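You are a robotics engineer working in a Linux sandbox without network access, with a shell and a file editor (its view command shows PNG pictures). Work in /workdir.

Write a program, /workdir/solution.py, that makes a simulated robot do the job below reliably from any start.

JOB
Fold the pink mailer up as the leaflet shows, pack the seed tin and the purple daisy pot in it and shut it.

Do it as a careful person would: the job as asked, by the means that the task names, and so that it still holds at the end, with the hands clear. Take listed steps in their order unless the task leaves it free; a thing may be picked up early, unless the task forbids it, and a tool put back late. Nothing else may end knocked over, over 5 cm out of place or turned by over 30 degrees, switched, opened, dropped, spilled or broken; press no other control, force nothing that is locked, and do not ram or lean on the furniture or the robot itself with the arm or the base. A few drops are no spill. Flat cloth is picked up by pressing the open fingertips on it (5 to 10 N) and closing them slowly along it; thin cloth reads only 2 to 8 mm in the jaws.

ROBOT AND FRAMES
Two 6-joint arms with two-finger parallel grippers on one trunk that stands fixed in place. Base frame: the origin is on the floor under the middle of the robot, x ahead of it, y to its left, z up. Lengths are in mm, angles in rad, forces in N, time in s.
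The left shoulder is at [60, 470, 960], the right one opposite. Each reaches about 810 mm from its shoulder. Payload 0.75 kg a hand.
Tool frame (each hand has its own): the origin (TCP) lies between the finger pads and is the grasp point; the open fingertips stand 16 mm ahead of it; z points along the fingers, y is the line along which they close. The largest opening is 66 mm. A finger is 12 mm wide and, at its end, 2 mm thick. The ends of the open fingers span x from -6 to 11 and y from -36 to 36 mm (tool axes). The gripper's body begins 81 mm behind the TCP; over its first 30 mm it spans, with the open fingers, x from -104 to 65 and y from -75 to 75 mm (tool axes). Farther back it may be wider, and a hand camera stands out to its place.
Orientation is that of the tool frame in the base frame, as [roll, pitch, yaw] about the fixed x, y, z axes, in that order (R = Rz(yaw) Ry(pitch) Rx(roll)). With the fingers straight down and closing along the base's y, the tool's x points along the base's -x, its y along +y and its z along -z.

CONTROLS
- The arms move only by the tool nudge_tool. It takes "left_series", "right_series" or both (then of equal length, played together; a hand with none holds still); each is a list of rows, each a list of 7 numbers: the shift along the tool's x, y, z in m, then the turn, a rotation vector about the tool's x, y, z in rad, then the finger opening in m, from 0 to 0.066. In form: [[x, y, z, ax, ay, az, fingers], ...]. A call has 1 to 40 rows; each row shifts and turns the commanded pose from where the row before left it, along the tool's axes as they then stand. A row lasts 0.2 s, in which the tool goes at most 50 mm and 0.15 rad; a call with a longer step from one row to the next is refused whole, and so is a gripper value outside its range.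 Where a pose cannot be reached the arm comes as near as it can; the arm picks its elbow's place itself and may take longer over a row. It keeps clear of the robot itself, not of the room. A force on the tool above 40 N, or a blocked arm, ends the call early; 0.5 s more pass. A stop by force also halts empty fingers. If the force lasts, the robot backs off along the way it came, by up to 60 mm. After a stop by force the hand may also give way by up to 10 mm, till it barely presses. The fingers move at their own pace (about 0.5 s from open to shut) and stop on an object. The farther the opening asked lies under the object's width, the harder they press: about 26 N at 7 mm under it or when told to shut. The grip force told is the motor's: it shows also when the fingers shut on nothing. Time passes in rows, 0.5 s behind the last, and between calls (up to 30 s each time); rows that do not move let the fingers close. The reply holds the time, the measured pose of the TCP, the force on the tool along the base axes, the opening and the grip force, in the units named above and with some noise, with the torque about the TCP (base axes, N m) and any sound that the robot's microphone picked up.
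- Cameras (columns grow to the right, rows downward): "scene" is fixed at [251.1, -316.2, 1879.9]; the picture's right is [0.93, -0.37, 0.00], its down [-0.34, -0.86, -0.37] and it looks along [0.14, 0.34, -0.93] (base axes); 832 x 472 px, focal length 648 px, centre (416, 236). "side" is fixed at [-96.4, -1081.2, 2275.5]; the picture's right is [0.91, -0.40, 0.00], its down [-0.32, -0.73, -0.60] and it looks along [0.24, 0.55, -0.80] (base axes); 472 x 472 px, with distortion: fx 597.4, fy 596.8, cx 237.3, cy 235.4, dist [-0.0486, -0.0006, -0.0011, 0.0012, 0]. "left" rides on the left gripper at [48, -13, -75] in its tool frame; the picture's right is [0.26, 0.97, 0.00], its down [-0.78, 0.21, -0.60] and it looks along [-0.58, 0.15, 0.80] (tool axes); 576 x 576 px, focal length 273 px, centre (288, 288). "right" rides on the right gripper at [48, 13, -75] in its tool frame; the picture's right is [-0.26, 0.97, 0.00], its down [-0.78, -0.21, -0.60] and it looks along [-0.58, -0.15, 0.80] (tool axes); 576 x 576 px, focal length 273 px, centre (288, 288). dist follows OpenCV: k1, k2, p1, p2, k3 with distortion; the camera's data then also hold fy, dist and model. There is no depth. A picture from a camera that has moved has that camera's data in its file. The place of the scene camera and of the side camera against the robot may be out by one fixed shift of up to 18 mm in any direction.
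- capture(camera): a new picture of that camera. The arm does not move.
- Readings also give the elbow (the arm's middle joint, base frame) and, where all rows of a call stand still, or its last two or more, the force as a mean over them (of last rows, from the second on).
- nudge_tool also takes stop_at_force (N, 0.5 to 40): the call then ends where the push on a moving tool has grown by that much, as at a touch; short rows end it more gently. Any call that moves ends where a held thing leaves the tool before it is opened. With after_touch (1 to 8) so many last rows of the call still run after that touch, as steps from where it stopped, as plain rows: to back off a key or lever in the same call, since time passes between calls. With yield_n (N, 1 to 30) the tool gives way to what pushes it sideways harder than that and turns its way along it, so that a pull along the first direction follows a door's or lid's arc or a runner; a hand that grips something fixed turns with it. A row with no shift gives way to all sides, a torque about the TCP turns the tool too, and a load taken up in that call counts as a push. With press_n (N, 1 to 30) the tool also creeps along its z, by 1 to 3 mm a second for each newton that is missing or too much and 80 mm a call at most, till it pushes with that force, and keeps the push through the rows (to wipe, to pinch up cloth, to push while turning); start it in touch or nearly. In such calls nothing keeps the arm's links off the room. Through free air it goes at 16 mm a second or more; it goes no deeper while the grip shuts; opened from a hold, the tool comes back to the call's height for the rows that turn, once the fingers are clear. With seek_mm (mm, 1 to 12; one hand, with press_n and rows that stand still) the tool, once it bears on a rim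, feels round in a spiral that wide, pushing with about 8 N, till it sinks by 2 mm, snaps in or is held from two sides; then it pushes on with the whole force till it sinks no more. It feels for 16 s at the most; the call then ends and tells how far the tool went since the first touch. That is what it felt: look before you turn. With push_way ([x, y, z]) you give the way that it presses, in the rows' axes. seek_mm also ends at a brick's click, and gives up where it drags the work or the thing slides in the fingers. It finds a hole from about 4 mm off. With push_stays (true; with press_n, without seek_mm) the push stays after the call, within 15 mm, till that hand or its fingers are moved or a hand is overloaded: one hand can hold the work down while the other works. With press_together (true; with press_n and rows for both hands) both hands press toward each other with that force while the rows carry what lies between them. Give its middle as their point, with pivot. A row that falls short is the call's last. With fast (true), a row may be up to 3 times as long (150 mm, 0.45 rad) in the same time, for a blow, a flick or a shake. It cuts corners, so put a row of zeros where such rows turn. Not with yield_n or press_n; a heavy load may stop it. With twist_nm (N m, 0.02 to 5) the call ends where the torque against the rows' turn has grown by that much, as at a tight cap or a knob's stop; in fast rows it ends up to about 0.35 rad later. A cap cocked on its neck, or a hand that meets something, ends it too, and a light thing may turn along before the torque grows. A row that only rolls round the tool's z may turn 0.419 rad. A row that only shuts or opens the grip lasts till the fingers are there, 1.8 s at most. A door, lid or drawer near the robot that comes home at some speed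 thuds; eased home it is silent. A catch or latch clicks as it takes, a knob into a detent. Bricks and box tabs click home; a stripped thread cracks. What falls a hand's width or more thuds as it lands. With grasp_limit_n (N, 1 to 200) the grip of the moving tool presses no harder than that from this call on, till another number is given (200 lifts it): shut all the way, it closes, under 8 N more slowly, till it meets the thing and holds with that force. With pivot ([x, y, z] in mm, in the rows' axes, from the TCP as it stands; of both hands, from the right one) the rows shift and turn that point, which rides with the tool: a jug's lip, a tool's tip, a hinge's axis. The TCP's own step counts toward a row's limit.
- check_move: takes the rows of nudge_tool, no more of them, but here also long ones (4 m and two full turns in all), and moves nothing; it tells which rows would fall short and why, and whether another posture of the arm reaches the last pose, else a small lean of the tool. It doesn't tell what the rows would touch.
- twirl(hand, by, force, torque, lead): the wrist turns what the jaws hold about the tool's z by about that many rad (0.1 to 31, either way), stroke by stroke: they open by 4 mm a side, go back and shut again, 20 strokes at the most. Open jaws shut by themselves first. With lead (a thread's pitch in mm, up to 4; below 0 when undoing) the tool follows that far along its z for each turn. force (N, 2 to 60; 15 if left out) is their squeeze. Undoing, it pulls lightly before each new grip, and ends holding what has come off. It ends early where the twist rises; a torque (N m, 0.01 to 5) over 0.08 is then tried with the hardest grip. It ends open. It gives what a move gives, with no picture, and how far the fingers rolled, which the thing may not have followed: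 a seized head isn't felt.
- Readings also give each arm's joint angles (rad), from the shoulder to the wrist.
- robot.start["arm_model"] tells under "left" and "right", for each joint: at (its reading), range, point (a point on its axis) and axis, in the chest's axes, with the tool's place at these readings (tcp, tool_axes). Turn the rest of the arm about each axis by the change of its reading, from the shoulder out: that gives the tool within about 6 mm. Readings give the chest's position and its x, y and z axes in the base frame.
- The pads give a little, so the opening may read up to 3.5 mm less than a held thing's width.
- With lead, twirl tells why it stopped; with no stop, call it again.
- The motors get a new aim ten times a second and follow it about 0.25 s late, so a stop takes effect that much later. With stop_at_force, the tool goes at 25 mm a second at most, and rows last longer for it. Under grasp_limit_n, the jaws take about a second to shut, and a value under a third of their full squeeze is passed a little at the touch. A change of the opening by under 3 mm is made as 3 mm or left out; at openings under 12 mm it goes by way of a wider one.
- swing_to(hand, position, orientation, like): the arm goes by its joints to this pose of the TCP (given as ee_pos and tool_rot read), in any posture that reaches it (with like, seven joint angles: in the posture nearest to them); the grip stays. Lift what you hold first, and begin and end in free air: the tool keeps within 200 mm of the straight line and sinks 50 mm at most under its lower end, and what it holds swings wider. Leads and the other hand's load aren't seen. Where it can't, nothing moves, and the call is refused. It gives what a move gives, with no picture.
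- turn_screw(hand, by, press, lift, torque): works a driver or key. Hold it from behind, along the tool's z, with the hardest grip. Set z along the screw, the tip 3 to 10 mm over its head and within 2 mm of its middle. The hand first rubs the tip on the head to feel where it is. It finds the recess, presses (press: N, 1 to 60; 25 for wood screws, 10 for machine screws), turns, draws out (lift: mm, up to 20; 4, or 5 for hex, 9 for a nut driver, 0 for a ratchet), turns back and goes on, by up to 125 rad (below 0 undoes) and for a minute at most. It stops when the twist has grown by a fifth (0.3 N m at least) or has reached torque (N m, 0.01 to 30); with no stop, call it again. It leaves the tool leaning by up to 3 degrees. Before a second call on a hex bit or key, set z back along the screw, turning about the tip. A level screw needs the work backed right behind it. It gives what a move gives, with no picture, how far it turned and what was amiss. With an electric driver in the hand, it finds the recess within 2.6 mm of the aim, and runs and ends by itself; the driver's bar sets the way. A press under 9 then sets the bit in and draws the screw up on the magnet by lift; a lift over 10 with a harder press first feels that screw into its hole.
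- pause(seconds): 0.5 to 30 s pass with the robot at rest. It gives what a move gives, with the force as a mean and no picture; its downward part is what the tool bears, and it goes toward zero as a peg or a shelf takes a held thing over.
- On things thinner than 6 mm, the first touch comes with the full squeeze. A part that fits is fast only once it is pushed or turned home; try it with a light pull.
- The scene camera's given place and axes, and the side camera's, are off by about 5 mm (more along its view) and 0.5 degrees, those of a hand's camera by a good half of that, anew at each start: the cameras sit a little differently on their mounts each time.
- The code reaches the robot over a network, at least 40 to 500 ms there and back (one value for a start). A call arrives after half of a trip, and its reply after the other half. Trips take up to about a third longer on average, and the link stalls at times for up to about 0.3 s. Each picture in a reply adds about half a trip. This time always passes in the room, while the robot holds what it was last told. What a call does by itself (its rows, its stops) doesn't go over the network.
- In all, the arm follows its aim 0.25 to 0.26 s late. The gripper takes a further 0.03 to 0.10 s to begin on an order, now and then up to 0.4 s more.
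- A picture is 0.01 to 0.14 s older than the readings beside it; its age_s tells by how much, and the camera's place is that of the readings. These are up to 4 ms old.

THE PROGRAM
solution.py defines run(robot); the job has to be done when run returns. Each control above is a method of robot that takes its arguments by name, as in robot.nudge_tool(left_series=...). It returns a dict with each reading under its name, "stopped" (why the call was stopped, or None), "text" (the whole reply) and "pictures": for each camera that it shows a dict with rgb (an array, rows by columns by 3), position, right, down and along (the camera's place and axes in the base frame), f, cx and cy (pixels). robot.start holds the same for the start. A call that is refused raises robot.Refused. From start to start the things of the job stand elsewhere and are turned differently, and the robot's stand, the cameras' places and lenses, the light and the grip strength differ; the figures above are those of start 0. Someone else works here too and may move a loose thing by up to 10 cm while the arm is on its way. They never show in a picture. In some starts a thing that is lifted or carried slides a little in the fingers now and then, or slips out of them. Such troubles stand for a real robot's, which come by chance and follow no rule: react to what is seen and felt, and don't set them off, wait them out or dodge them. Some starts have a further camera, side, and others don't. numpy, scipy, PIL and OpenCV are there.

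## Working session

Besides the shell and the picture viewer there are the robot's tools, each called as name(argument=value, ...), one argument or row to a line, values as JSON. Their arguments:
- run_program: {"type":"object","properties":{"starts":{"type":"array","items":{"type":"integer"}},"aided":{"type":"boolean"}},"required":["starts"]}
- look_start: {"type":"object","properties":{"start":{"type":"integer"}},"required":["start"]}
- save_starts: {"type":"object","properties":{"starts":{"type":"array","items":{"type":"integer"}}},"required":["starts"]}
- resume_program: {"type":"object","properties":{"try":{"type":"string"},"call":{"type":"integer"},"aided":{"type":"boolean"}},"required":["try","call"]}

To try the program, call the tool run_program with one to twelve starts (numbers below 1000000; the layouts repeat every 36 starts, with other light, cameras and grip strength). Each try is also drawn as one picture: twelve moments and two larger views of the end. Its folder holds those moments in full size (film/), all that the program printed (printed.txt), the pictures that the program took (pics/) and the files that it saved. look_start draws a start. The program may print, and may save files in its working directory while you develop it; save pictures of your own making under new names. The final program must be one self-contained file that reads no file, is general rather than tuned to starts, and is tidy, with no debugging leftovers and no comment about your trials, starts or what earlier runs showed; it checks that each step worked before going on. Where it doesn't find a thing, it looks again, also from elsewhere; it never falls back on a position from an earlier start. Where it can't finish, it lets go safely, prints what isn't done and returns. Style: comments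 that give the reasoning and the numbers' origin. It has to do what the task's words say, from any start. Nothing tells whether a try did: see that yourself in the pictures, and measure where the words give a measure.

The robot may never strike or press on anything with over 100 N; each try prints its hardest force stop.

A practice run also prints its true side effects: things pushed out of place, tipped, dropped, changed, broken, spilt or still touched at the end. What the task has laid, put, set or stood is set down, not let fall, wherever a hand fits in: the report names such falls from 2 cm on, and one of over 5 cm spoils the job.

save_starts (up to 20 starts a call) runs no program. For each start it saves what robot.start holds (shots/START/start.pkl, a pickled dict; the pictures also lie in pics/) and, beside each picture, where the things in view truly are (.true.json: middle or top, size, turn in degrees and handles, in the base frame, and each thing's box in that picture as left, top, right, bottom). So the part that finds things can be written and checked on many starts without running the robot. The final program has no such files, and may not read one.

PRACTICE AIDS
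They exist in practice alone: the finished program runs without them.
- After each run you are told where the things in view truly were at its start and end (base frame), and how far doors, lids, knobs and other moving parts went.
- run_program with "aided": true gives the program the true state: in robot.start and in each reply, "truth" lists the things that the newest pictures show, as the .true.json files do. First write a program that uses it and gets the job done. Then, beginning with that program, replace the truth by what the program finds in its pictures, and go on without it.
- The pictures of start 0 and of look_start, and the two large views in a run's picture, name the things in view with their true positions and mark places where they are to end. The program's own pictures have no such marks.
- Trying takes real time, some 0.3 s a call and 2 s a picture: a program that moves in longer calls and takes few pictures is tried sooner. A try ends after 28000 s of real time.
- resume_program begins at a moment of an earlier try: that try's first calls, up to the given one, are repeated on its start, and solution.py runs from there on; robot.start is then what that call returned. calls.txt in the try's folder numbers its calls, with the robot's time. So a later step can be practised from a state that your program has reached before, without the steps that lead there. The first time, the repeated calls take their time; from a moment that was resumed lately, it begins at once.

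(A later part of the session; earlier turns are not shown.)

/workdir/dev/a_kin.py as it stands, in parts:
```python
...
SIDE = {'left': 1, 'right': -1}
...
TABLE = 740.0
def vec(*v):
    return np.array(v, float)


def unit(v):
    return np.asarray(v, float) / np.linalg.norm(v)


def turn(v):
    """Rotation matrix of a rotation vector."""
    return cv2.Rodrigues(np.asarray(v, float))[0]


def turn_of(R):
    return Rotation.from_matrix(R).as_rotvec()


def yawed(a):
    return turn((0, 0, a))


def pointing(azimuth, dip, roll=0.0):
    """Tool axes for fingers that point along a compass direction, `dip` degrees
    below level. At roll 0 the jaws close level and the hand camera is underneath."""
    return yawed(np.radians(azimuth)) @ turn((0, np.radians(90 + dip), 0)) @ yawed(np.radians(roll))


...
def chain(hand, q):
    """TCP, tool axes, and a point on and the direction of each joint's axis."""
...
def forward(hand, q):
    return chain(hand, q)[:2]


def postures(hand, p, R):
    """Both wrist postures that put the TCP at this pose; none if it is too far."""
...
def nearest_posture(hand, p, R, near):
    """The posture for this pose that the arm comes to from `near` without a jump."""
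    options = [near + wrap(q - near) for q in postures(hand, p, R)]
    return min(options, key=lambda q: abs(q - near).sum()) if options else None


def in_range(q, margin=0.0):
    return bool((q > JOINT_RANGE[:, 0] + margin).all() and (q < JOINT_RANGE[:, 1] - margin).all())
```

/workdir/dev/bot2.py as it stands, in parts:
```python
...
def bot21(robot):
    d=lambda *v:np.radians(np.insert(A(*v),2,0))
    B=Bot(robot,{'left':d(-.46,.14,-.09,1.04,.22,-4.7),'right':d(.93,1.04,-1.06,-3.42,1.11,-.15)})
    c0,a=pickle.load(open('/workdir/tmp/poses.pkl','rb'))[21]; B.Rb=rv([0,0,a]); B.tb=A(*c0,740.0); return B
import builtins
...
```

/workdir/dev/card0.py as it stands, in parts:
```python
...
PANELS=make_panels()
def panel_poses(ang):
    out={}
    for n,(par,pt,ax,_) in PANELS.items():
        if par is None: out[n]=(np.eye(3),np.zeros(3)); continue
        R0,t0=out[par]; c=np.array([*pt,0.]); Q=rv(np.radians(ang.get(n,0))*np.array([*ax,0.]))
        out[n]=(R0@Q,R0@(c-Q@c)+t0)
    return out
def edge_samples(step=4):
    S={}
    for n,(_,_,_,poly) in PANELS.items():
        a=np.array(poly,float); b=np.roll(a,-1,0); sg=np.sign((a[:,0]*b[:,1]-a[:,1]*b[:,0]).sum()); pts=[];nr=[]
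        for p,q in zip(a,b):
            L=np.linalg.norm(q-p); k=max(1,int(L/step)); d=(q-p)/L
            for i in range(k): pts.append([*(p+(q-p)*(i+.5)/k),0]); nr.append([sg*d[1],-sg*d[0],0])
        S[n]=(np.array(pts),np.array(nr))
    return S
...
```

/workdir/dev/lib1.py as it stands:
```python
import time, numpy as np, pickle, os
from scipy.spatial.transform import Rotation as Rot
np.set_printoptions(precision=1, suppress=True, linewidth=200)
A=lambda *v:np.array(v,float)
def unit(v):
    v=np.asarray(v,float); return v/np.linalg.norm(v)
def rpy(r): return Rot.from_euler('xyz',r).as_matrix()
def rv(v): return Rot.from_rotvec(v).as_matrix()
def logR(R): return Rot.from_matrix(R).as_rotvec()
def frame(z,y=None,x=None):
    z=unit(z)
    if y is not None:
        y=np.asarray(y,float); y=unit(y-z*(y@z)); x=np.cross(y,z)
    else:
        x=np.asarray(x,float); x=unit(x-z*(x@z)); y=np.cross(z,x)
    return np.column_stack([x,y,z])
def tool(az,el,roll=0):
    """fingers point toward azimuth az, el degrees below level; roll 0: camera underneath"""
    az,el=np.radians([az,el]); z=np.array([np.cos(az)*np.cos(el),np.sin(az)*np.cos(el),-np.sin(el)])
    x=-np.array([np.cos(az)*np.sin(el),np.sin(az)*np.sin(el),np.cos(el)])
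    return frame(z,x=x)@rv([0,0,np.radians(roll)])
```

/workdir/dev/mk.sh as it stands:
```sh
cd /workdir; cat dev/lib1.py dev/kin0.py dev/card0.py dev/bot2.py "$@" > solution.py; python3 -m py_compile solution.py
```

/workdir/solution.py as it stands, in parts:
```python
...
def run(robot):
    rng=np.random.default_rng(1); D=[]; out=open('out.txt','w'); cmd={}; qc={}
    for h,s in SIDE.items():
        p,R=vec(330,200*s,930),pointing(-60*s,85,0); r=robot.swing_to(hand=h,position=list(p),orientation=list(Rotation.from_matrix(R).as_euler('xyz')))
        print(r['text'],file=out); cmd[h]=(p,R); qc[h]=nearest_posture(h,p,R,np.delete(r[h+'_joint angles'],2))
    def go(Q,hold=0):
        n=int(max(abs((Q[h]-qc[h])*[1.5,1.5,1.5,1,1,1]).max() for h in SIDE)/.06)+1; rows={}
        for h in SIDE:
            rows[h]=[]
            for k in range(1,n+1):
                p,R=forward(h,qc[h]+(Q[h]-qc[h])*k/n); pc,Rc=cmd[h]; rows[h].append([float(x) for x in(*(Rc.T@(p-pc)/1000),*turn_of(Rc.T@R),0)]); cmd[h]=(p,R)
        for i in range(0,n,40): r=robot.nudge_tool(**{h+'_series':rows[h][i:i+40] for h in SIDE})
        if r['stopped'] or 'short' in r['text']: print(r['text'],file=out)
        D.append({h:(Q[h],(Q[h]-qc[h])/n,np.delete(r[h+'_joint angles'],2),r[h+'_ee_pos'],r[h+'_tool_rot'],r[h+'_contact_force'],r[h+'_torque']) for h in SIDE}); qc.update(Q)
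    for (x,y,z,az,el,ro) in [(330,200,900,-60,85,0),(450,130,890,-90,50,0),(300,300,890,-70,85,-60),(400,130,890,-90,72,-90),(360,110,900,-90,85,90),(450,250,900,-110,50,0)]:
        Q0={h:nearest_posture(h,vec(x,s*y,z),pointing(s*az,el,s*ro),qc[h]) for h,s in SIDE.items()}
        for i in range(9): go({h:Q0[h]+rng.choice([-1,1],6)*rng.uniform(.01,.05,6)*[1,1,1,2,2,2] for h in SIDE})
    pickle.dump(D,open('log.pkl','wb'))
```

```bash
cd /workdir; cat > dev/b_arm.py <<'E'


# ---------------------------------------------------------------- moving the arms

# Points of the hand in tool axes. The fingertips end 16 mm ahead of the TCP and
# their middle is 2.5 mm off its x.
TIP = vec(2.5, 0, 15.5)
OPEN = 66.0
# Joint stiffness in N m/rad, from how far the command must lead to give a push.
STIFFNESS = vec(68, 330, 290, 30, 70, 20)


class Trouble(Exception):
    """A step did not go as it should."""


def pad_tip(y, width=OPEN):
    """The inner edge of the fingertip on the tool's +y (1) or -y (-1) side."""
    return TIP + vec(0, y * width / 2, 0)


class Goal:
    """Where a point of the hand is to be. What is left out stays as it was."""

    def __init__(self, point=None, axes=None, tip=None, width=None, push=None):
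        self.point, self.axes, self.tip, self.width, self.push = point, axes, tip, width, push


def joint_lag(hand, q):
    """Middle and half width (rad) of the band by which each joint trails its command:
    gravity droops the shoulder and elbow, and friction grows with their load."""
    p, R, points, axes = chain(hand, q)
    weights = (((points[1] + points[2]) / 2, 7.8, 1), ((points[2] + points[3]) / 2, 6.9, 2),
               (points[3] + 90 * R[:, 2], 9.8, 5))
    load = np.zeros(6)
    for place, newtons, last in weights:
        arms = place - points[:last + 1]
        load[:last + 1] += newtons / 1000 * (arms[:, 0] * axes[:last + 1, 1] - arms[:, 1] * axes[:last + 1, 0])
    middle = -load * vec(0, 2.7, 2.0, 9, 9, 0)
    half = vec(2.4, 2.0, 2.0, 3.5, 4.0, 3.0) + abs(load) * vec(0, 1.7, 1.7, 0, 0, 0)
    return middle / 1000, half / 1000


class Arm:
    """One arm: what it reads, what it was told, and where it is meant to be."""

    def __init__(self, hand, reading):
        self.hand = hand
        self.offset = np.zeros(6)       # true joint angles less their readings
        self.trim = np.zeros((2, 6))    # lag beyond the model, going down and going up
        self.tip = TIP
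        self.read(reading)
        self.width = float(np.clip(self.opening, 0, OPEN))
        self.start_from(self.measured)

    def read(self, reading):
        h = self.hand
        p = np.array(reading[h + '_ee_pos'], float)
        R = Rotation.from_euler('xyz', reading[h + '_tool_rot']).as_matrix()
        q = np.delete(np.array(reading[h + '_joint angles'], float), 2)
        for _ in range(2):              # the pose reading is steadier than the joint readings
            at, axes_now, points, axes = chain(h, q)
            J = np.hstack([np.cross(axes, at - points) / 200, axes])
            q = q + np.linalg.solve(J @ J.T + 1e-3 * np.eye(6), J @ np.r_[(p - at) / 200, turn_of(R @ axes_now.T)])
        self.measured, self.q = (p, R), q
        self.opening = reading[h + '_width']
        self.force = np.array(reading[h + '_contact_force'], float)

    def start_from(self, commanded):
        self.commanded = commanded
        self.q_told = nearest_posture(self.hand, *commanded, self.q)
        self.aim = self.q + self.offset
        self.way = np.zeros(6)
        self.push = np.zeros(3)

    def pose(self):
        return forward(self.hand, self.q + self.offset)

    def row_to(self, q, width, push):
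        """The nudge_tool row that brings the true joints to q, pushing with this force."""
        self.way = np.clip(self.way + (q - self.aim) / 0.0007, -1, 1)
        middle, half = joint_lag(self.hand, q)
        p, R, points, axes = chain(self.hand, q)
        torque = np.cross(axes, p + R @ self.tip - points) @ push / 1000
        up = (self.way + 1) / 2
        self.q_told = (q - self.offset + middle + half * self.way + torque / STIFFNESS
                       + up * self.trim[1] + (1 - up) * self.trim[0])
        if not in_range(self.q_told):
            raise Trouble(f'the {self.hand} arm cannot take that pose {q}')
        p, R = forward(self.hand, self.q_told)
        before, R0 = self.commanded
        self.commanded, self.aim, self.width, self.push = (p, R), q, width, push
        return [float(x) for x in (*(R0.T @ (p - before) / 1000), *turn_of(R0.T @ R), width / 1000)]

    def learn(self, q_before):
        """After a move through free air, a joint that moved shows its real lag."""
        middle, half = joint_lag(self.hand, self.q)
        for j in range(6):
            if abs(self.way[j]) == 1 and (self.q[j] - q_before[j]) * self.way[j] > 0.001:
                side = int(self.way[j] > 0)
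                extra = self.q_told[j] - self.q[j] - middle[j] - half[j] * self.way[j]
                self.trim[side, j] += 0.6 * (np.clip(extra, -0.012, 0.012) - self.trim[side, j])


class Arms:
    """Moves both hands in the mailer's frame: origin under the middle of its floor,
    u toward the lid, v to the left, z up from the table."""

    def __init__(self, robot):
        self.robot = robot
        self.arm = {h: Arm(h, robot.start) for h in SIDE}
        self.axes, self.origin = np.eye(3), vec(0, 0, TABLE)
        self.text = ''

    def take(self, reply):
        for arm in self.arm.values():
            arm.read(reply)
        self.text = reply['text']
        return reply

    def to_base(self, p, R):
        return self.origin + self.axes @ p, self.axes @ R

    def from_base(self, p, R):
        return self.axes.T @ (p - self.origin), self.axes.T @ R

    def pose(self, hand):
        return self.from_base(*self.arm[hand].pose())

    def aim(self, hand):
        return self.from_base(*forward(hand, self.arm[hand].aim))

    def tip(self, hand):
        p, R = self.pose(hand)
        return p + R @ self.arm[hand].tip

    def miss(self, hand):
        """How far the working point of the hand is from where it is meant to be."""
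        p, R = self.aim(hand)
        return self.tip(hand) - p - R @ self.arm[hand].tip

    def swing(self, hand, p, R):
        """An absolute move in the base frame, after which the commanded pose is known exactly."""
        self.take(self.robot.swing_to(hand=hand, position=[float(x) for x in p],
                                      orientation=[float(x) for x in Rotation.from_matrix(R).as_euler('xyz')]))
        self.arm[hand].start_from((p, R))

    def stations(self, hand, goals):
        """TCP, axes, opening and push at the start and at each goal."""
        arm = self.arm[hand]
        out = [(*self.aim(hand), arm.width, self.axes.T @ arm.push)]
        for g in goals:
            p, R, width, push = out[-1]
            point = p + R @ (arm.tip if g.tip is None else g.tip) if g.point is None else vec(*g.point)
            arm.tip = arm.tip if g.tip is None else g.tip
            R = R if g.axes is None else g.axes
            out.append((point - R @ arm.tip, R, width if g.width is None else g.width,
                        push if g.push is None else vec(*g.push)))
        return out

    def move(self, goals, step=25.0, free=False, rest=0, **options):
        """Straight lines through the goals of one or both hands, `step` mm a row."""
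        goals = {h: g if isinstance(g, list) else [g] for h, g in goals.items()}
        count = max(map(len, goals.values()))
        ways = {h: self.stations(h, g + [Goal()] * (count - len(g))) for h, g in goals.items()}
        tracks = {h: [] for h in ways}
        for i in range(count):
            n = 1
            for way in ways.values():
                (p0, R0, _, f0), (p1, R1, _, f1) = way[i:i + 2]
                n = max(n, np.linalg.norm(p1 - p0) / step, np.linalg.norm(turn_of(R0.T @ R1)) / 0.1,
                        np.linalg.norm(f1 - f0) / 5)
            n = int(np.ceil(n - 1e-6))
            for h, way in ways.items():
                (p0, R0, w0, f0), (p1, R1, w1, f1) = way[i:i + 2]
                for t in np.arange(1, n + 1) / n:
                    near = tracks[h][-1][0] if tracks[h] else self.arm[h].aim
                    q = nearest_posture(h, *self.to_base(p0 + t * (p1 - p0), R0 @ turn(t * turn_of(R0.T @ R1))), near)
                    if q is None or not in_range(q - self.arm[h].offset, 0.015):
                        raise Trouble(f'the {h} arm cannot reach {p1} {q}')
                    tracks[h].append((q, w0 + t * (w1 - w0), self.axes @ (f0 + t * (f1 - f0))))
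        return self.play(tracks, free, rest, **options)

    def best_posture(self, hand, p, R):
        """Of the wrist's two postures for a pose, the one farther from its end stops."""
        options = [q for q in postures(hand, *self.to_base(p, R)) if in_range(q - self.arm[hand].offset, 0.05)]
        if not options:
            raise Trouble(f'the {hand} arm cannot reach {p}')
        return min(options, key=lambda q: (q[[3, 5]] ** 4).sum())

    def travel(self, goals, top=130.0):
        """Up to a safe height, across by the joints with the fingertips kept that high,
        and down to the goal. This passes the wrist's straight posture without a whirl."""
        tracks = {}
        for h, g in goals.items():
            arm = self.arm[h]
            p, R, width, _ = self.stations(h, [g])[1]
            end = self.best_posture(h, p, R)
            tracks[h] = (arm.aim, end, width)
        n = int(max(abs((q1 - q0) * vec(1.6, 1.6, 1.6, 1, 1.2, 1)).max() for q0, q1, _ in tracks.values()) / 0.075) + 1
        return self.play({h: [(q0 + (q1 - q0) * k / n, width, np.zeros(3)) for k in range(1, n + 1)]
                          for h, (q0, q1, width) in tracks.items()}, True)

    def play(self, tracks, free=False, rest=0, **options):
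        before = {h: self.arm[h].q for h in tracks}
        for first in range(0, len(next(iter(tracks.values()))), 36):
            series = {h + '_series': [self.arm[h].row_to(*s) for s in track[first:first + 36]] for h, track in tracks.items()}
            for rows in series.values():
                rows += [[0.0] * 6 + rows[-1][6:]] * rest
            reply = self.take(self.robot.nudge_tool(**series, **options))
            if reply['stopped'] or 'approached as far' in reply['text']:
                for arm in self.arm.values():
                    arm.start_from(arm.measured)
                raise Trouble('a move ended early: ' + (reply['stopped'] or reply['text']))
        for h in tracks if free is True else free or ():
            self.arm[h].learn(before[h])
        return reply

    def settle(self, *hands, within=0.8):
        """Takes out what is left of the lag; only for hands in free air."""
        for _ in range(3):
            off = [h for h in hands if np.linalg.norm(self.miss(h)) > within]
            if not off:
                break
            for h in off:
                arm = self.arm[h]
                error = arm.aim - arm.q - arm.offset
                arm.way = np.where(abs(error) > 0.0008, np.sign(error), arm.way)
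            self.move({h: Goal() for h in off}, free=True)
E
cat > dev/z_dev.py <<'E'


import pickle, builtins, os, sys
np.set_printoptions(precision=1, suppress=True, linewidth=200)
_out = open('out.txt', 'w')
def print(*a, **k): builtins.print(*a, file=_out, flush=True)
NAMES = {'front wall': 'front', 'back wall': 'back', 'lid': 'lid', 'tuck flap': 'tuck'}
for _s, _n in (('left', 'L'), ('right', 'R')):
    NAMES.update({_s + ' outer wall': 'outer' + _n, _s + ' wall top': 'top' + _n, _s + ' inner wall': 'inner' + _n,
                  _s + ' front ear': 'earF' + _n, _s + ' back ear': 'earB' + _n, _s + ' lid wing': 'wing' + _n})
class Spy:
    """wraps the robot: counts calls, keeps the truth and a trace"""
    def __init__(s, robot):
        s.robot = robot; s.start = robot.start; s.Refused = robot.Refused; s.n = 0; s.ang = {}; s.things = {}; s.trace = []; s.arms = None; s.note(robot.start); s.last = robot.start
    def note(s, r):
        for t in r.get('truth') or []:
            k = t['name'].replace('pink mailer ', ''); s.things[k] = t
            if k in NAMES: s.ang[NAMES[k]] = t['now']
    def __getattr__(s, name):
        def f(**k):
            r = getattr(s.robot, name)(**k); s.n += 1; s.note(r)
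            if 'left_ee_pos' in r: s.last = r
            for l in r.get('text', '').split('\n'):
                if any(w in l for w in ('short', 'sound', 'heard', 'click')): print('   >>', s.n, l[:200])
            return r
        return f
    def box(s):
        m = s.things.get('pink mailer')
        return m and (vec(*m['centre']), m['yaw'] + 90, m['tilt'])
    def show(s, tag='', hands=SIDE):
        A = s.arms; o = f'{s.n} {tag}'
        for h in hands:
            a = A.arm[h]; o += f" |{h[0]} {A.tip(h)} e{A.miss(h)} F{np.round(A.axes.T @ a.force).astype(int)}" + (f' w{a.opening}' if .5 < a.opening < 65 else '')
        b = s.box(); ang = {k: round(v) for k, v in s.ang.items()}
        if b: o += f' box{np.round(A.axes.T @ (b[0] - A.origin)).astype(int)} {b[1] - np.degrees(np.arctan2(A.axes[1,0], A.axes[0,0])):.0f} {b[2]}'
        old = s.trace[-1]['ang'] if s.trace else {}
        print(o, *[f'{k}={v}' for k, v in ang.items() if v != round(old.get(k, 0))])
        s.trace.append(dict(n=s.n, tag=tag, ang=dict(s.ang), box=b, frame=(A.axes, A.origin), hands={h: (*A.pose(h), A.arm[h].opening) for h in SIDE}, q={h: A.arm[h].aim for h in SIDE}))
        pickle.dump(s.trace, open('trace.pkl', 'wb'))
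    def keep(s, name):
        A = s.arms; print('CHECKPOINT', name, s.n)
        pickle.dump(dict(n=s.n, arm={h: a.__dict__ for h, a in A.arm.items()}, axes=A.axes, origin=A.origin, ang=s.ang), open(name + '.pkl', 'wb'))
def begin(robot, resume=None):
    S = Spy(robot); A = S.arms = Arms(S)
    if resume:
        d = pickle.load(open('/workdir/runs/' + resume + '.pkl', 'rb')); S.n = d['n']; A.axes, A.origin = d['axes'], d['origin']; S.ang = {**d['ang'], **S.ang}
        for h in SIDE: A.arm[h].__dict__.update(d['arm'][h])
    else:
        A.arm['left'].offset = np.radians([-.46, .14, -.09, 1.04, .22, -4.7]); A.arm['right'].offset = np.radians([.93, 1.04, -1.06, -3.42, 1.11, -.15])
        for h, s in SIDE.items(): A.swing(h, vec(320, 220 * s, 950), pointing(-60 * s, 85))
        c0, a = pickle.load(open('/workdir/tmp/poses.pkl', 'rb'))[21]; A.axes, A.origin = yawed(a), vec(*c0, 740)
    return S, A
E
cat > dev/viz.py <<'E'
"""viz.py trace.pkl out.png idx...   draws states and lists contacts"""
import sys, pickle
exec(open('/workdir/dev/a_kin.py').read()); rv=turn
exec(open('/workdir/dev/card0.py').read().split('def edge_samples')[0])
from scipy.spatial import ConvexHull
def boxpts(x,y,z): return np.array([[a,b,c] for a in x for b in y for c in z],float)
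def hand_parts(h,w):
    P={}
    for s in(1,-1):
        st=[(16,-1.5,6.5,2),(0,-7,11,8.5),(-20,-17,18,18.5),(-50,-30,29,29),(-70,-30,29,29)]
        pts=np.array([[x,s*(w/2+y),z] for z,x0,x1,t in st for x in(x0,x1) for y in(0,t)],float)
        P['tip%+d'%s]=pts[:8]; P['fing%+d'%s]=pts[4:]
    P['rail']=boxpts((-22,22),(-76,76),(-95,-70)); P['body']=boxpts((-32,32),(-42,42),(-210,-95))
    P['cam']=boxpts((22,58),(-13*SIDE[h]-11,-13*SIDE[h]+11),(-95,-70)); P['d405']=boxpts((-125,-32),(-23,23),(-130,-88))
    return P
def panel_pts(step=3):
    S={}
    for n,(_,_,_,poly) in PANELS.items():
        a=np.array(poly,'f4'); g=np.mgrid[a[:,0].min():a[:,0].max():step,a[:,1].min():a[:,1].max():step].reshape(2,-1).T
        g=[p for p in g if cv2.pointPolygonTest(a,(float(p[0]),float(p[1])),False)>=0]
        for p,q in zip(a,np.roll(a,-1,0)): g+=list(np.linspace(p,q,int(np.linalg.norm(q-p)/1.5)+2))
        S[n]=np.c_[np.array(g),np.zeros(len(g))]
    return S
PP=panel_pts()
def placed(st):
    Rb,tb=np.eye(3),vec(0,0,.75)
    if st.get('box'):
        ax,o=st['frame']; Rb=ax.T@yawed(np.radians(st['box'][1])); tb=ax.T@(st['box'][0]-o); tb[2]=.75
    return {n:(Rb@Q,Rb@t+tb) for n,(Q,t) in panel_poses(st['ang']).items()}
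def contacts(st,within=3):
    out=[]; poses=placed(st); H={}
    for h,(p,R,w) in st['hands'].items():
        for k,pts in hand_parts(h,w).items():
            X=pts@R.T+p; eq=ConvexHull(X).equations; H[h,k]=(X,eq)
            if X[:,2].min()<within and not k.startswith('tip'): out.append(f'{h[0]}.{k}-table {X[:,2].min():.0f}')
            ax,o=st['frame']; B=X@ax.T+o; d=np.maximum(B[:,0]-160,B[:,2]-830).min()
            if d<15: out.append(f'{h[0]}.{k}-platform {d:.0f}')
            for n,(Q,t) in poses.items():
                Y=PP[n]@Q.T+t; d=(Y@eq[:,:3].T+eq[:,3]).max(1); i=d.argmin()
                if d[i]-.75<within: out.append(f'{h[0]}.{k}-{n} {d[i]-.75:.0f}')
    for (h,k),(X,eq) in H.items():
        for (h2,k2),(X2,eq2) in H.items():
            if h=='left' and h2=='right':
                d=max((X2@eq[:,:3].T+eq[:,3]).min(0).max(),(X@eq2[:,:3].T+eq2[:,3]).min(0).max())
                if d<15: out.append(f'l.{k}-r.{k2} {d:.0f}')
    return out
def draw(st,az,el,size=330,scale=.75,centre=(0,0,80)):
    V=pointing(az,el); V=np.column_stack([-V[:,1],V[:,0],V[:,2]]); im=np.full((size,size,3),255,np.uint8); Z=np.full((size,size),1e9); yy,xx=np.mgrid[:size,:size]
    def face(X,col,edge=True):
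        Y=(X-centre)@V*scale; Y[:,:2]+=size/2; n=np.cross(Y[1]-Y[0],Y[2]-Y[0]); n/=np.linalg.norm(n)+1e-9
        m=np.zeros((size,size),np.uint8); P=np.round(Y[:,:2]*8).astype('i4'); cv2.fillPoly(m,[P],1,shift=3)
        if edge: cv2.polylines(m,[P],True,2,shift=3)
        i=np.nonzero(m); d=np.clip(Y[0,2]-((xx[i]-Y[0,0])*n[0]+(yy[i]-Y[0,1])*n[1])/(n[2] if abs(n[2])>1e-3 else 1e-3),Y[:,2].min(),Y[:,2].max())
        k=d<Z[i]; i=(i[0][k],i[1][k]); Z[i]=d[k]; im[i]=np.where((m[i]==2)[:,None],60,np.array(col)*(.55+.45*abs(n@unit((.3,.5,.8)))))
    for n,(Q,t) in placed(st).items(): face(np.c_[PANELS[n][3],np.zeros(len(PANELS[n][3]))]@Q.T+t,(120,200,255) if 'ear' in n else (200,180,255))
    for h,(p,R,w) in st['hands'].items():
        for k,pts in hand_parts(h,w).items():
            X=pts@R.T+p
            for s in ConvexHull(X).simplices: face(X[s],(230,150,90) if h=='left' else (110,200,110),False)
    cv2.putText(im,f"{st.get('n','')} {st['tag']}",(2,12),0,.45,(0,0,0),1); return im
if __name__=='__main__':
    T=pickle.load(open(sys.argv[1],'rb')); a=sys.argv[2:]
    idx=[i for i,s in enumerate(T) if not a or str(s['n']) in a]
    for i in idx: print(T[i]['n'],T[i]['tag'],*contacts(T[i]),sep='; ')
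    if a: cv2.imwrite('/workdir/tmp/a.png',np.vstack([np.hstack([draw(T[i],*v) for i in idx]) for v in((0,10),(-90,10),(0,89))]))
E
cat > dev/fake.py <<'E'
"""dry run: checks reach only"""
import pickle,sys,os
os.chdir('/workdir/tmp'); exec(open('/workdir/solution.py').read())
class Fake:
    class Refused(Exception): pass
    def __init__(s,n):
        s.start=pickle.load(open(f'/workdir/shots/{n}/start.pkl','rb')); s.start['truth']=[]; s.r=dict(s.start); s.r['text']=''; s.r['stopped']=None; s.n=0; s.rows=0
    def put(s,h,p,R,q,w):
        m,_=joint_lag(h,q); a=A_[0].arm[h]; q2=a.aim-a.offset if w is not None else q; p,R=forward(h,q2)
        s.r.update({h+'_ee_pos':p,h+'_tool_rot':Rotation.from_matrix(R).as_euler('xyz'),h+'_joint angles':np.insert(q2,2,0)})
        if w is not None: s.r[h+'_width']=w
    def swing_to(s,hand,position,orientation,**k):
        p,R=np.array(position),Rotation.from_euler('xyz',orientation).as_matrix(); s.put(hand,p,R,nearest_posture(hand,p,R,np.delete(s.r[hand+'_joint angles'],2)),None); return dict(s.r)
    def nudge_tool(s,**k):
        s.n+=1; s.rows+=max(len(k.get(h+'_series',[])) for h in SIDE)
        for h in SIDE:
            for r in k.get(h+'_series',[]): assert np.linalg.norm(r[:3])<=.05 and np.linalg.norm(r[3:6])<=.15,r
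            if h+'_series' in k: s.put(h,None,None,A_[0].arm[h].q_told,r[6]*1000)
        return dict(s.r)
    def capture(s,camera): return s.start
    def pause(s,**k): return dict(s.r)
A_=[]; _init=Arms.__init__
def init(s,r): _init(s,r); A_.append(s)
Arms.__init__=init; _row=Arm.row_to
def row(s,q,*a):
    if abs(q-s.aim).max()>.3: builtins.print('JUMP',s.hand,f.n,s.aim,q)
    return _row(s,q,*a)
Arm.row_to=row; Arm.learn=lambda *a:None
f=Fake(int(sys.argv[1])); run(f); builtins.print('dry ok',f.n,f.rows*.2+f.n*.7)
E
echo 'cd /workdir; cat dev/a_kin.py dev/b_arm.py dev/z_dev.py "$@" > solution.py; python3 -m py_compile solution.py' > dev/mk.sh
cat > dev/e10.py <<'E'
def arc(deg,r,off=0):
    a=np.radians(deg); return r*np.cos(a)+off*np.sin(a), r*np.sin(a)-off*np.cos(a)
def hold(A,h,point,R,force=12):
    P=vec(*point); A.move({h:Goal(P+(0,0,20),R,TIP,0)},free=True); A.move({h:Goal(P+(0,0,8))},free=True)
    A.move({h:[Goal(P+(0,0,3.5)),Goal(push=(0,0,-force))]},step=3)
def run(robot):
    S,A=begin(robot); L,Rr='left','right'
    RL=pointing(-90,72,-90); RH=pointing(75,48,0)
    A.travel({L:Goal((182,137,70),RL,pad_tip(1),OPEN),Rr:Goal((-25,-55,70),RH,TIP,0)}); S.show('over')
    hold(A,Rr,(-25,-55,0),RH); S.show('hold')
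    A.move({L:Goal((182,137,6))},free=True); A.settle(L); S.show('down',[L])
    A.move({L:[Goal((182,137,0)),Goal(push=(0,0,-3)),Goal((182,128.5,0)),Goal(push=(0,-4,-2))]},step=3); S.show('edge',[L])
    def W(a,r=56.5,F=4):
        v,z=arc(a,r); fv,fz=arc(a,-F); return Goal((182,72+v,z),push=(0,fv,fz))
    A.move({L:[W(a) for a in range(0,61,6)]}); S.show('wing',[L])
    A.move({L:[W(60,F=0),Goal((182,135,45))]}); S.show('off',[L])
    R2=pointing(-100,45,-90)
    A.move({L:Goal((134,120,12),R2)},free=True); A.move({L:Goal((134,120,4))},free=True); S.show('pre',[L])
    A.move({L:[Goal((134,112,0)),Goal(push=(0,0,-2)),Goal((134,74,0)),Goal(push=(0,-3,-1))]},step=6); S.show('root',[L]); S.keep('root')
    def Bk(a,r=80,v=74,F=3):
        u,z=arc(a,r); return Goal((54+u,v,z),push=(0,-F,0))
    for a0 in(0,15,30,45):
        A.move({L:[Bk(a) for a in range(a0+3,a0+16,3)]}); S.show(f'back{a0+15}',[L])
    A.move({L:[Bk(60,v=74,F=0),Bk(60,v=150,F=0)]}); S.show('off',[L])
E
sh dev/mk.sh dev/e10.py; python3 dev/fake.py 21; python3 dev/viz.py tmp/trace.pkl
```

```text
dry ok 16 29.8
3; over
6; hold; r.tip+1-floor -0; r.tip-1-floor -0
7; down; r.tip+1-floor -0; r.tip-1-floor -0
8; edge; l.tip+1-wingL -0; r.tip+1-floor -0; r.tip-1-floor -0
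9; wing; r.tip+1-floor -0; r.tip-1-floor -0
10; off; r.tip+1-floor -0; r.tip-1-floor -0
12; pre; r.tip+1-floor -0; r.tip-1-floor -0
13; root; l.tip+1-lid 1; l.tip+1-wingL -2; l.fing+1-wingL 3; r.tip+1-floor -0; r.tip-1-floor -0
14; back15; r.tip+1-floor -0; r.tip-1-floor -0
15; back30; r.tip+1-floor -0; r.tip-1-floor -0
16; back45; r.tip+1-floor -0; r.tip-1-floor -0
17; back60; r.tip+1-floor -0; r.tip-1-floor -0
18; off; r.tip+1-floor -0; r.tip-1-floor -0
```

run_program(
  starts=[21],
  aided=true,
)

```text
start 21: the program ran to its end; ended at 41 s after 21 calls; force stops 0; side effects: gift box is still touched; picture: runs/017_start21/film.png
truly, at the start (base frame, mm): pink mailer middle [344.0, 71.0, 741.0], turned -89.0 degrees; seed tin middle [460.0, -129.0, 749.0], turned 55.0 degrees; pink mailer inside top [348.0, 71.0, 743.0], turned -89.0 degrees; purple daisy pot middle [611.0, -109.0, 758.0], turned -142.0 degrees; pink mailer left back ear middle [427.0, 176.0, 741.0], turned to 0.0 degrees (shut 90.0, open 0.0); pink mailer left outer wall middle [342.0, 187.0, 741.0], turned to -0.0 degrees (shut 90.0, open 0.0); pink mailer left wall top middle [341.0, 223.0, 741.0], turned to 0.0 degrees (shut 90.0, open 0.0); pink mailer back wall middle [430.0, 73.0, 741.0], turned to -0.0 degrees (shut 90.0, open 0.0); pink mailer left inner wall middle [341.0, 258.0, 741.0], turned to 0.0 degrees (shut 90.0, open 0.0); pink mailer left front ear middle [257.0, 174.0, 741.0], turned to -0.0 degrees (shut 90.0, open 0.0); pink mailer left lid wing middle [514.0, 170.0, 741.0], turned to 0.0 degrees (shut 90.0, open 0.0); pink mailer front wall middle [258.0, 70.0, 741.0], turned to -0.0 degrees (shut 90.0, open 0.0); pink mailer lid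 middle [515.0, 74.0, 741.0], turned to -0.0 degrees (shut 90.0, open 0.0); pink mailer right back ear middle [430.0, -31.0, 741.0], turned to 0.0 degrees (shut 90.0, open 0.0); pink mailer right outer wall middle [345.0, -45.0, 741.0], turned to -0.0 degrees (shut 90.0, open 0.0); pink mailer right lid wing middle [517.0, -22.0, 741.0], turned to 0.0 degrees (shut 90.0, open 0.0)
truly, at the end (base frame, mm): pink mailer middle [352.0, 70.0, 741.0], turned -94.0 degrees; seed tin middle [460.0, -129.0, 749.0], turned 55.0 degrees; pink mailer inside top [356.0, 70.0, 743.0], turned -94.0 degrees; purple daisy pot middle [611.0, -109.0, 758.0], turned -142.0 degrees; pink mailer right outer wall middle [343.0, -46.0, 742.0], turned to 0.0 degrees (shut 90.0, open 0.0); pink mailer right front ear middle [259.0, -27.0, 742.0], turned to 0.0 degrees (shut 90.0, open 0.0); pink mailer front wall middle [266.0, 77.0, 742.0], turned to 0.0 degrees (shut 90.0, open 0.0); pink mailer right wall top middle [341.0, -81.0, 742.0], turned to -0.0 degrees (shut 90.0, open 0.0); pink mailer left back ear middle [445.0, 167.0, 742.0], turned to 0.4 degrees (shut 90.0, open 0.0); pink mailer right back ear middle [429.0, -40.0, 742.0], turned to 0.0 degrees (shut 90.0, open 0.0); pink mailer right inner wall middle [338.0, -116.0, 742.0], turned to -0.0 degrees (shut 90.0, open 0.0); pink mailer left wall top middle [363.0, 222.0, 742.0], turned to -0.0 degrees (shut 90.0, open 0.0); pink mailer left outer wall middle [361.0, 186.0, 742.0], turned to 0.0 degrees (shut 90.0, open 0.0); pink mailer back wall middle [438.0, 64.0, 741.0], turned to -0.0 degrees (shut 90.0, open 0.0); pink mailer left inner wall middle [366.0, 257.0, 742.0], turned to -0.0 degrees (shut 90.0, open 0.0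); pink mailer left lid wing middle [530.0, 153.0, 742.0], turned to 0.1 degrees (shut 90.0, open 0.0)
truly, parts that move: pink mailer left back ear turns from 90 (shut) to 0 (open) degrees: 0 at the start, 0 to 0.4 on the way, 0.4 at the end; pink mailer left outer wall turns from 90 (shut) to 0 (open) degrees: -0 at the start, -0 to -0 on the way, 0 at the end; pink mailer left wall top turns from 90 (shut) to 0 (open) degrees: 0 at the start, 0 to 0 on the way, -0 at the end; pink mailer back wall turns from 90 (shut) to 0 (open) degrees: -0 at the start, -0 to -0 on the way, -0 at the end; pink mailer left inner wall turns from 90 (shut) to 0 (open) degrees: 0 at the start, 0 to 0 on the way, -0 at the end; pink mailer left front ear turns from 90 (shut) to 0 (open) degrees: -0 at the start, -0 to -0 on the way, 0 at the end; pink mailer left lid wing turns from 90 (shut) to 0 (open) degrees: 0 at the start, 0 to 0.3 on the way, 0.1 at the end; pink mailer front wall turns from 90 (shut) to 0 (open) degrees: -0 at the start, -0 to -0 on the way, 0 at the end
```

```bash
cd /workdir; cat > dev/last.sh <<'E'
cd /workdir; d=$(ls -d runs/* | tail -1); echo $d; cut -c1-220 $d/out.txt; tail -5 $d/printed.txt
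E
sh dev/last.sh
```

```text
runs/017_start21
3 over |l [183.5 137.1  70.8] e[1.5 0.1 0.8] F[-6  3  2] |r [-24.7 -55.7  69.9] e[ 0.3 -0.7 -0.1] F[-3 -5  3] box[0 0 1] 0 0
6 hold |l [184.5 136.8  70.8] e[ 2.5 -0.2  0.8] F[-5  3  2] |r [-25.4 -51.5   5.8] e[-0.4  3.5  2.3] F[-2  0 13] box[1 2 1] 0 0
10 down |l [182.5 137.2   8.1] e[0.5 0.2 2.1] F[ 4 -3 -4] box[1 2 1] 0 0
11 edge |l [182.5 127.4  -0.6] e[ 0.5 -1.1 -0.6] F[-2  5  2] box[2 2 1] -1 0
12 wing |l [175.7  94.6  44.9] e[-6.3 -5.6 -4. ] F[-9  5  0] box[5 1 1] -3 0
13 off |l [183.5 135.   46.6] e[ 1.5 -0.   1.6] F[ 9 -4 -3] box[5 1 1] -3 0
15 pre |l [134.  118.8   4.1] e[-0.  -1.2  0.1] F[-3  2  3] box[5 1 1] -3 0
16 root |l [138.7  80.    0.6] e[4.7 6.  0.6] F[-2  8  2] box[ 8 -1  1] -5 0
CHECKPOINT root 16
17 back15 |l [124.5  62.8  23.9] e[ -6.8 -11.2   3.2] F[ 7 -3 -5] box[ 8 -1  1] -5 0
18 back30 |l [119.1  65.3  42.7] e[-4.2 -8.7  2.7] F[ 7 -4 -5] box[ 8 -1  1] -5 0
19 back45 |l [105.5  65.2  58.6] e[-5.  -8.8  2. ] F[ 7 -4 -3] box[ 8 -1  1] -5 0
20 back60 |l [89.6 66.9 72.9] e[-4.4 -7.1  3.6] F[ 6 -3 -4] box[ 8 -1  1] -5 0
21 off |l [ 94.7 149.6  69.7] e[ 0.7 -0.4  0.4] F[ 7 -2 -4] box[ 8 -1  1] -5 0
```

```bash
cd /workdir; python3 - <<'E'
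s=open('dev/z_dev.py').read()
s=s.replace("""    def note(s, r):
""","""    def sync(s):
        P={'front wall':(-54,0),'back wall':(54,0),'left outer wall':(0,83.4),'right outer wall':(0,-83.4)}; a=[];b=[]
        for t in s.fresh:
            k=t['name'].replace('pink mailer ','')
            if k=='pink mailer': a.append((0,0)); b.append(t['centre'][:2]); yaw=t['yaw']+90
            if k in P: a.append(P[k]); b.append(t['pivot'][:2])
        if not a: return
        a=np.array(a,float); b=np.array(b); da=a-a.mean(0); db=b-b.mean(0)
        ang=np.arctan2((da[:,0]*db[:,1]-da[:,1]*db[:,0]).sum(),(da*db).sum()) if len(a)>2 else np.radians(yaw)
        A=s.arms; A.axes=yawed(ang); A.origin=vec(*(b.mean(0)-A.axes[:2,:2]@a.mean(0)),740)
    def note(s, r):
        if 'truth' in r: s.fresh = r['truth']
""")
open('dev/z_dev.py','w').write(s)
E
cat > dev/c_steps.py <<'E'


HEEL = vec(6.5, 0, 16)
def arc(deg,r,off=0):
    a=np.radians(deg); return r*np.cos(a)+off*np.sin(a), r*np.sin(a)-off*np.cos(a)
def hold(A,h,point,R,force=16,width=OPEN):
    P=vec(*point,1.5); A.move({h:Goal(P+(0,0,20),R,HEEL,width)},free=True); A.move({h:Goal(P+(0,0,7))},free=True)
    A.move({h:[Goal(P+(0,0,2.5)),Goal(push=(0,0,-force))]},step=3)
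def let_go(A,h,up=30):
    p,R=A.aim(h); A.move({h:[Goal(push=(0,0,0)),Goal(p+R@A.arm[h].tip+(0,0,up))]},free=True)
E
cat > dev/e10.py <<'E'
def run(robot):
    S,A=begin(robot); L,Rr='left','right'
    RL=pointing(-90,72,-90); RH=pointing(70,48,0)
    A.travel({L:Goal((182,137,70),RL,pad_tip(1),OPEN),Rr:Goal((170,-40,70),RH,HEEL,OPEN)}); S.show('over')
    hold(A,Rr,(170,-40),RH); S.show('hold'); S.sync()
    A.move({L:Goal((182,137,6))},free=True); A.settle(L); S.show('down',[L])
    A.move({L:[Goal((182,137,0)),Goal(push=(0,0,-3)),Goal((182,128.5,0)),Goal(push=(0,-4,-2))]},step=3); S.show('edge',[L])
    def W(a,r=56.5,F=4):
        v,z=arc(a,r); fv,fz=arc(a,-F); return Goal((182,72+v,z),push=(0,fv,fz))
    A.move({L:[W(a) for a in range(0,61,6)]}); S.show('wing',[L])
    A.move({L:[W(60,F=0),Goal((182,135,45))]}); S.show('off',[L])
    let_go(A,Rr); hold(A,Rr,(-10,-50),RH); S.show('hold'); S.sync()
    R2=pointing(-100,45,-90)
    A.move({L:Goal((134,120,12),R2)},free=True); A.move({L:Goal((134,120,4))},free=True); S.show('pre',[L])
    A.move({L:[Goal((134,112,1)),Goal((134,76,1))]},step=6); S.show('root',[L]); S.keep('root')
    def Bk(a,r=80,v=75):
        u,z=arc(a,r); return Goal((54+u,v,z))
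    for a0 in(0,15,30,45):
        A.move({L:[Bk(a) for a in range(a0+3,a0+16,3)]}); S.show(f'back{a0+15}',[L])
    A.move({L:[Bk(60,v=150)]}); S.show('off',[L])
E
sed -i 's#dev/b_arm.py#dev/b_arm.py dev/c_steps.py#' dev/mk.sh; sh dev/mk.sh dev/e10.py; python3 dev/fake.py 21
```

```text
dry ok 20 36.400000000000006
```

run_program(
  starts=[21],
  aided=true,
)

```text
start 21: the program ran to its end; ended at 48 s after 25 calls; force stops 0; side effects: gift box is still touched; picture: runs/018_start21/film.png
truly, at the start (base frame, mm): pink mailer middle [344.0, 71.0, 741.0], turned -89.0 degrees; seed tin middle [460.0, -129.0, 749.0], turned 55.0 degrees; pink mailer inside top [348.0, 71.0, 743.0], turned -89.0 degrees; purple daisy pot middle [611.0, -109.0, 758.0], turned -142.0 degrees; pink mailer left back ear middle [427.0, 176.0, 741.0], turned to 0.0 degrees (shut 90.0, open 0.0); pink mailer left outer wall middle [342.0, 187.0, 741.0], turned to -0.0 degrees (shut 90.0, open 0.0); pink mailer left wall top middle [341.0, 223.0, 741.0], turned to 0.0 degrees (shut 90.0, open 0.0); pink mailer back wall middle [430.0, 73.0, 741.0], turned to -0.0 degrees (shut 90.0, open 0.0); pink mailer left inner wall middle [341.0, 258.0, 741.0], turned to 0.0 degrees (shut 90.0, open 0.0); pink mailer left front ear middle [257.0, 174.0, 741.0], turned to -0.0 degrees (shut 90.0, open 0.0); pink mailer left lid wing middle [514.0, 170.0, 741.0], turned to 0.0 degrees (shut 90.0, open 0.0); pink mailer front wall middle [258.0, 70.0, 741.0], turned to -0.0 degrees (shut 90.0, open 0.0); pink mailer lid middle [515.0, 74.0, 741.0], turned to -0.0 degrees (shut 90.0, open 0.0); pink mailer right back ear middle [430.0, -31.0, 741.0], turned to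 0.0 degrees (shut 90.0, open 0.0); pink mailer right outer wall middle [345.0, -45.0, 741.0], turned to -0.0 degrees (shut 90.0, open 0.0); pink mailer right lid wing middle [517.0, -22.0, 741.0], turned to 0.0 degrees (shut 90.0, open 0.0)
truly, at the end (base frame, mm): pink mailer middle [351.0, 70.0, 741.0], turned -93.0 degrees; seed tin middle [460.0, -129.0, 749.0], turned 55.0 degrees; pink mailer inside top [355.0, 70.0, 743.0], turned -93.0 degrees; purple daisy pot middle [611.0, -109.0, 758.0], turned -142.0 degrees; pink mailer right outer wall middle [344.0, -46.0, 742.0], turned to 0.0 degrees (shut 90.0, open 0.0); pink mailer right front ear middle [260.0, -29.0, 742.0], turned to 0.0 degrees (shut 90.0, open 0.0); pink mailer front wall middle [265.0, 75.0, 742.0], turned to 0.0 degrees (shut 90.0, open 0.0); pink mailer right wall top middle [342.0, -82.0, 742.0], turned to -0.0 degrees (shut 90.0, open 0.0); pink mailer right back ear middle [430.0, -39.0, 742.0], turned to 0.0 degrees (shut 90.0, open 0.0); pink mailer left back ear middle [442.0, 168.0, 742.0], turned to 0.0 degrees (shut 90.0, open 0.0); pink mailer back wall middle [437.0, 65.0, 742.0], turned to 0.0 degrees (shut 90.0, open 0.0); pink mailer left wall top middle [360.0, 222.0, 741.0], turned to 0.0 degrees (shut 90.0, open 0.0); pink mailer right inner wall middle [340.0, -117.0, 742.0], turned to -0.0 degrees (shut 90.0, open 0.0); pink mailer left outer wall middle [358.0, 186.0, 741.0], turned to -0.0 degrees (shut 90.0, open 0.0); pink mailer left inner wall middle [362.0, 257.0, 742.0], turned to -0.0 degrees (shut 90.0, open 0.0); pink mailer left lid wing middle [528.0, 155.0, 742.0], turned to 0.0 degrees (shut 90.0, open 0.0)
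truly, parts that move: pink mailer left back ear turns from 90 (shut) to 0 (open) degrees: 0 at the start, 0 to 0 on the way, 0 at the end; pink mailer left outer wall turns from 90 (shut) to 0 (open) degrees: -0 at the start, -0 to -0 on the way, -0 at the end; pink mailer left wall top turns from 90 (shut) to 0 (open) degrees: 0 at the start, 0 to 0 on the way, 0 at the end; pink mailer back wall turns from 90 (shut) to 0 (open) degrees: -0 at the start, -0 to -0 on the way, 0 at the end; pink mailer left inner wall turns from 90 (shut) to 0 (open) degrees: 0 at the start, 0 to 0 on the way, -0 at the end; pink mailer left front ear turns from 90 (shut) to 0 (open) degrees: -0 at the start, -0 to -0 on the way, -0 at the end; pink mailer left lid wing turns from 90 (shut) to 0 (open) degrees: 0 at the start, 0 to 0.1 on the way, 0 at the end; pink mailer front wall turns from 90 (shut) to 0 (open) degrees: -0 at the start, -0 to -0 on the way, 0 at the end
```

```bash
cd /workdir; sh dev/last.sh
```

```text
runs/018_start21
3 over |l [184.1 137.3  70.5] e[2.1 0.3 0.5] F[-7  4  2] |r [169.9 -38.5  71.9] e[-0.1  1.5  1.9] F[-7 -5  2] box[0 0 1] 0 0
6 hold |l [184.8 137.1  70.6] e[2.8 0.1 0.6] F[-5  2  2] |r [170.8 -40.3   0.3] e[ 0.8 -0.3 -3.7] F[ 0  0 15] box[0 0 2] 0 0
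10 down |l [182.6 137.1   6.1] e[0.6 0.1 0.1] F[-2  2  1] box[0 0 2] 0 0
11 edge |l [181.5 128.1  -0.8] e[-0.5 -0.4 -0.8] F[-6  8  4] box[0 0 2] 0 0
12 wing |l [174.9  94.5  45.1] e[-7.1 -5.7 -3.8] F[-8  5  2] box[0 0 2] 0 0
13 off |l [182.8 134.8  47.4] e[ 0.8 -0.2  2.4] F[10 -4 -4] box[0 0 2] 0 0
17 hold |l [182.4 134.8  48.7] e[ 0.4 -0.2  3.7] F[ 7 -5 -2] |r [-10.8 -47.7   2.9] e[-0.8  2.3 -1.1] F[-3 -4 16] box[0 1 1] 0 0
19 pre |l [132.8 118.8   4.3] e[-1.2 -1.2  0.3] F[-5  2  4] box[0 0 1] 0 0
20 root |l [135.6  82.8   0.2] e[ 1.6  6.8 -0.8] F[-7  6  4] box[ 6 -2  1] -4 0
CHECKPOINT root 20
21 back15 |l [132.   74.6  22.3] e[ 0.7 -0.4  1.6] F[ 7 -3 -5] box[ 7 -2  1] -4 0
22 back30 |l [123.   74.2  41.6] e[-0.3 -0.8  1.6] F[ 8 -5 -5] box[ 7 -2  1] -4 0
23 back45 |l [111.   74.2  59.1] e[ 0.5 -0.8  2.5] F[ 8 -4 -4] box[ 7 -2  1] -4 0
24 back60 |l [94.7 73.5 71.7] e[ 0.7 -1.5  2.5] F[ 7 -3 -3] box[ 7 -2  1] -4 0
25 off |l [ 95.3 148.   71.6] e[ 1.3 -2.   2.3] F[ 6 -3 -5] box[ 7 -2  1] -4 0
```

```bash
cd /workdir; python3 - <<'E'
s=open('dev/e10.py').read()
s=s.replace("""    A.move({L:[Goal((182,137,0)),Goal(push=(0,0,-3)),Goal((182,128.5,0)),Goal(push=(0,-4,-2))]},step=3); S.show('edge',[L])
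    def W(a,r=56.5,F=4):""","""    A.move({L:[Goal((182,134,0)),Goal(push=(0,0,-10))]},step=3); S.show('table',[L]); z=A.tip(L)[2]
    A.move({L:[Goal((182,134,z),push=(0,0,-5)),Goal((182,128.5,z),push=(0,-6,-5))]},step=3); S.show('edge',[L])
    def W(a,r=56.5,F=5):""").replace("A.move({L:[W(a) for a in range(0,61,6)]}); S.show('wing',[L])","""A.move({L:[W(a) for a in (3,6,12)]}); S.show('wing',[L])
    A.move({L:[W(a) for a in range(18,61,6)]}); S.show('wing',[L])""")
open('dev/e10.py','w').write(s)
E
sh dev/mk.sh dev/e10.py; python3 dev/fake.py 21
```

```text
dry ok 22 38.0
```

run_program(
  starts=[21],
  aided=true,
)

```text
start 21: the program ran to its end; ended at 48 s after 25 calls; force stops 0; side effects: gift box is still touched; picture: runs/019_start21/film.png
truly, at the start (base frame, mm): pink mailer middle [344.0, 71.0, 741.0], turned -89.0 degrees; seed tin middle [460.0, -129.0, 749.0], turned 55.0 degrees; pink mailer inside top [348.0, 71.0, 743.0], turned -89.0 degrees; purple daisy pot middle [611.0, -109.0, 758.0], turned -142.0 degrees; pink mailer left back ear middle [427.0, 176.0, 741.0], turned to 0.0 degrees (shut 90.0, open 0.0); pink mailer left outer wall middle [342.0, 187.0, 741.0], turned to -0.0 degrees (shut 90.0, open 0.0); pink mailer left wall top middle [341.0, 223.0, 741.0], turned to 0.0 degrees (shut 90.0, open 0.0); pink mailer back wall middle [430.0, 73.0, 741.0], turned to -0.0 degrees (shut 90.0, open 0.0); pink mailer left inner wall middle [341.0, 258.0, 741.0], turned to 0.0 degrees (shut 90.0, open 0.0); pink mailer left front ear middle [257.0, 174.0, 741.0], turned to -0.0 degrees (shut 90.0, open 0.0); pink mailer left lid wing middle [514.0, 170.0, 741.0], turned to 0.0 degrees (shut 90.0,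 open 0.0); pink mailer front wall middle [258.0, 70.0, 741.0], turned to -0.0 degrees (shut 90.0, open 0.0); pink mailer lid middle [515.0, 74.0, 741.0], turned to -0.0 degrees (shut 90.0, open 0.0); pink mailer right back ear middle [430.0, -31.0, 741.0], turned to 0.0 degrees (shut 90.0, open 0.0); pink mailer right outer wall middle [345.0, -45.0, 741.0], turned to -0.0 degrees (shut 90.0, open 0.0); pink mailer right lid wing middle [517.0, -22.0, 741.0], turned to 0.0 degrees (shut 90.0, open 0.0)
truly, at the end (base frame, mm): pink mailer middle [352.0, 72.0, 741.0], turned -93.0 degrees; seed tin middle [460.0, -129.0, 749.0], turned 55.0 degrees; pink mailer inside top [356.0, 71.0, 743.0], turned -93.0 degrees; purple daisy pot middle [611.0, -109.0, 758.0], turned -142.0 degrees; pink mailer right outer wall middle [345.0, -44.0, 742.0], turned to 0.0 degrees (shut 90.0, open 0.0); pink mailer right front ear middle [261.0, -27.0, 742.0], turned to 0.0 degrees (shut 90.0, open 0.0); pink mailer right wall top middle [343.0, -80.0, 742.0], turned to -0.0 degrees (shut 90.0, open 0.0); pink mailer front wall middle [266.0, 77.0, 742.0], turned to 0.0 degrees (shut 90.0, open 0.0); pink mailer right back ear middle [431.0, -37.0, 742.0], turned to 0.0 degrees (shut 90.0, open 0.0); pink mailer left back ear middle [443.0, 170.0, 742.0], turned to 0.0 degrees (shut 90.0, open 0.0); pink mailer back wall middle [438.0, 67.0, 742.0], turned to 0.0 degrees (shut 90.0, open 0.0); pink mailer right inner wall middle [341.0, -115.0, 742.0], turned to -0.0 degrees (shut 90.0, open 0.0); pink mailer left wall top middle [361.0, 223.0, 741.0], turned to 0.0 degrees (shut 90.0, open 0.0); pink mailer left outer wall middle [358.0, 187.0, 741.0], turned to -0.0 degrees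 (shut 90.0, open 0.0); pink mailer left inner wall middle [363.0, 258.0, 742.0], turned to 0.0 degrees (shut 90.0, open 0.0); pink mailer left lid wing middle [528.0, 157.0, 742.0], turned to 0.1 degrees (shut 90.0, open 0.0)
truly, parts that move: pink mailer left back ear turns from 90 (shut) to 0 (open) degrees: 0 at the start, 0 to 0 on the way, 0 at the end; pink mailer left outer wall turns from 90 (shut) to 0 (open) degrees: -0 at the start, -0 to -0 on the way, -0 at the end; pink mailer left wall top turns from 90 (shut) to 0 (open) degrees: 0 at the start, 0 to 0 on the way, 0 at the end; pink mailer back wall turns from 90 (shut) to 0 (open) degrees: -0 at the start, -0 to -0 on the way, 0 at the end; pink mailer left inner wall turns from 90 (shut) to 0 (open) degrees: 0 at the start, 0 to 0 on the way, 0 at the end; pink mailer left front ear turns from 90 (shut) to 0 (open) degrees: -0 at the start, -0 to -0 on the way, -0 at the end; pink mailer left lid wing turns from 90 (shut) to 0 (open) degrees: 0 at the start, 0 to 13.1 on the way, 0.1 at the end; pink mailer front wall turns from 90 (shut) to 0 (open) degrees: -0 at the start, -0 to -0 on the way, 0 at the end
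```

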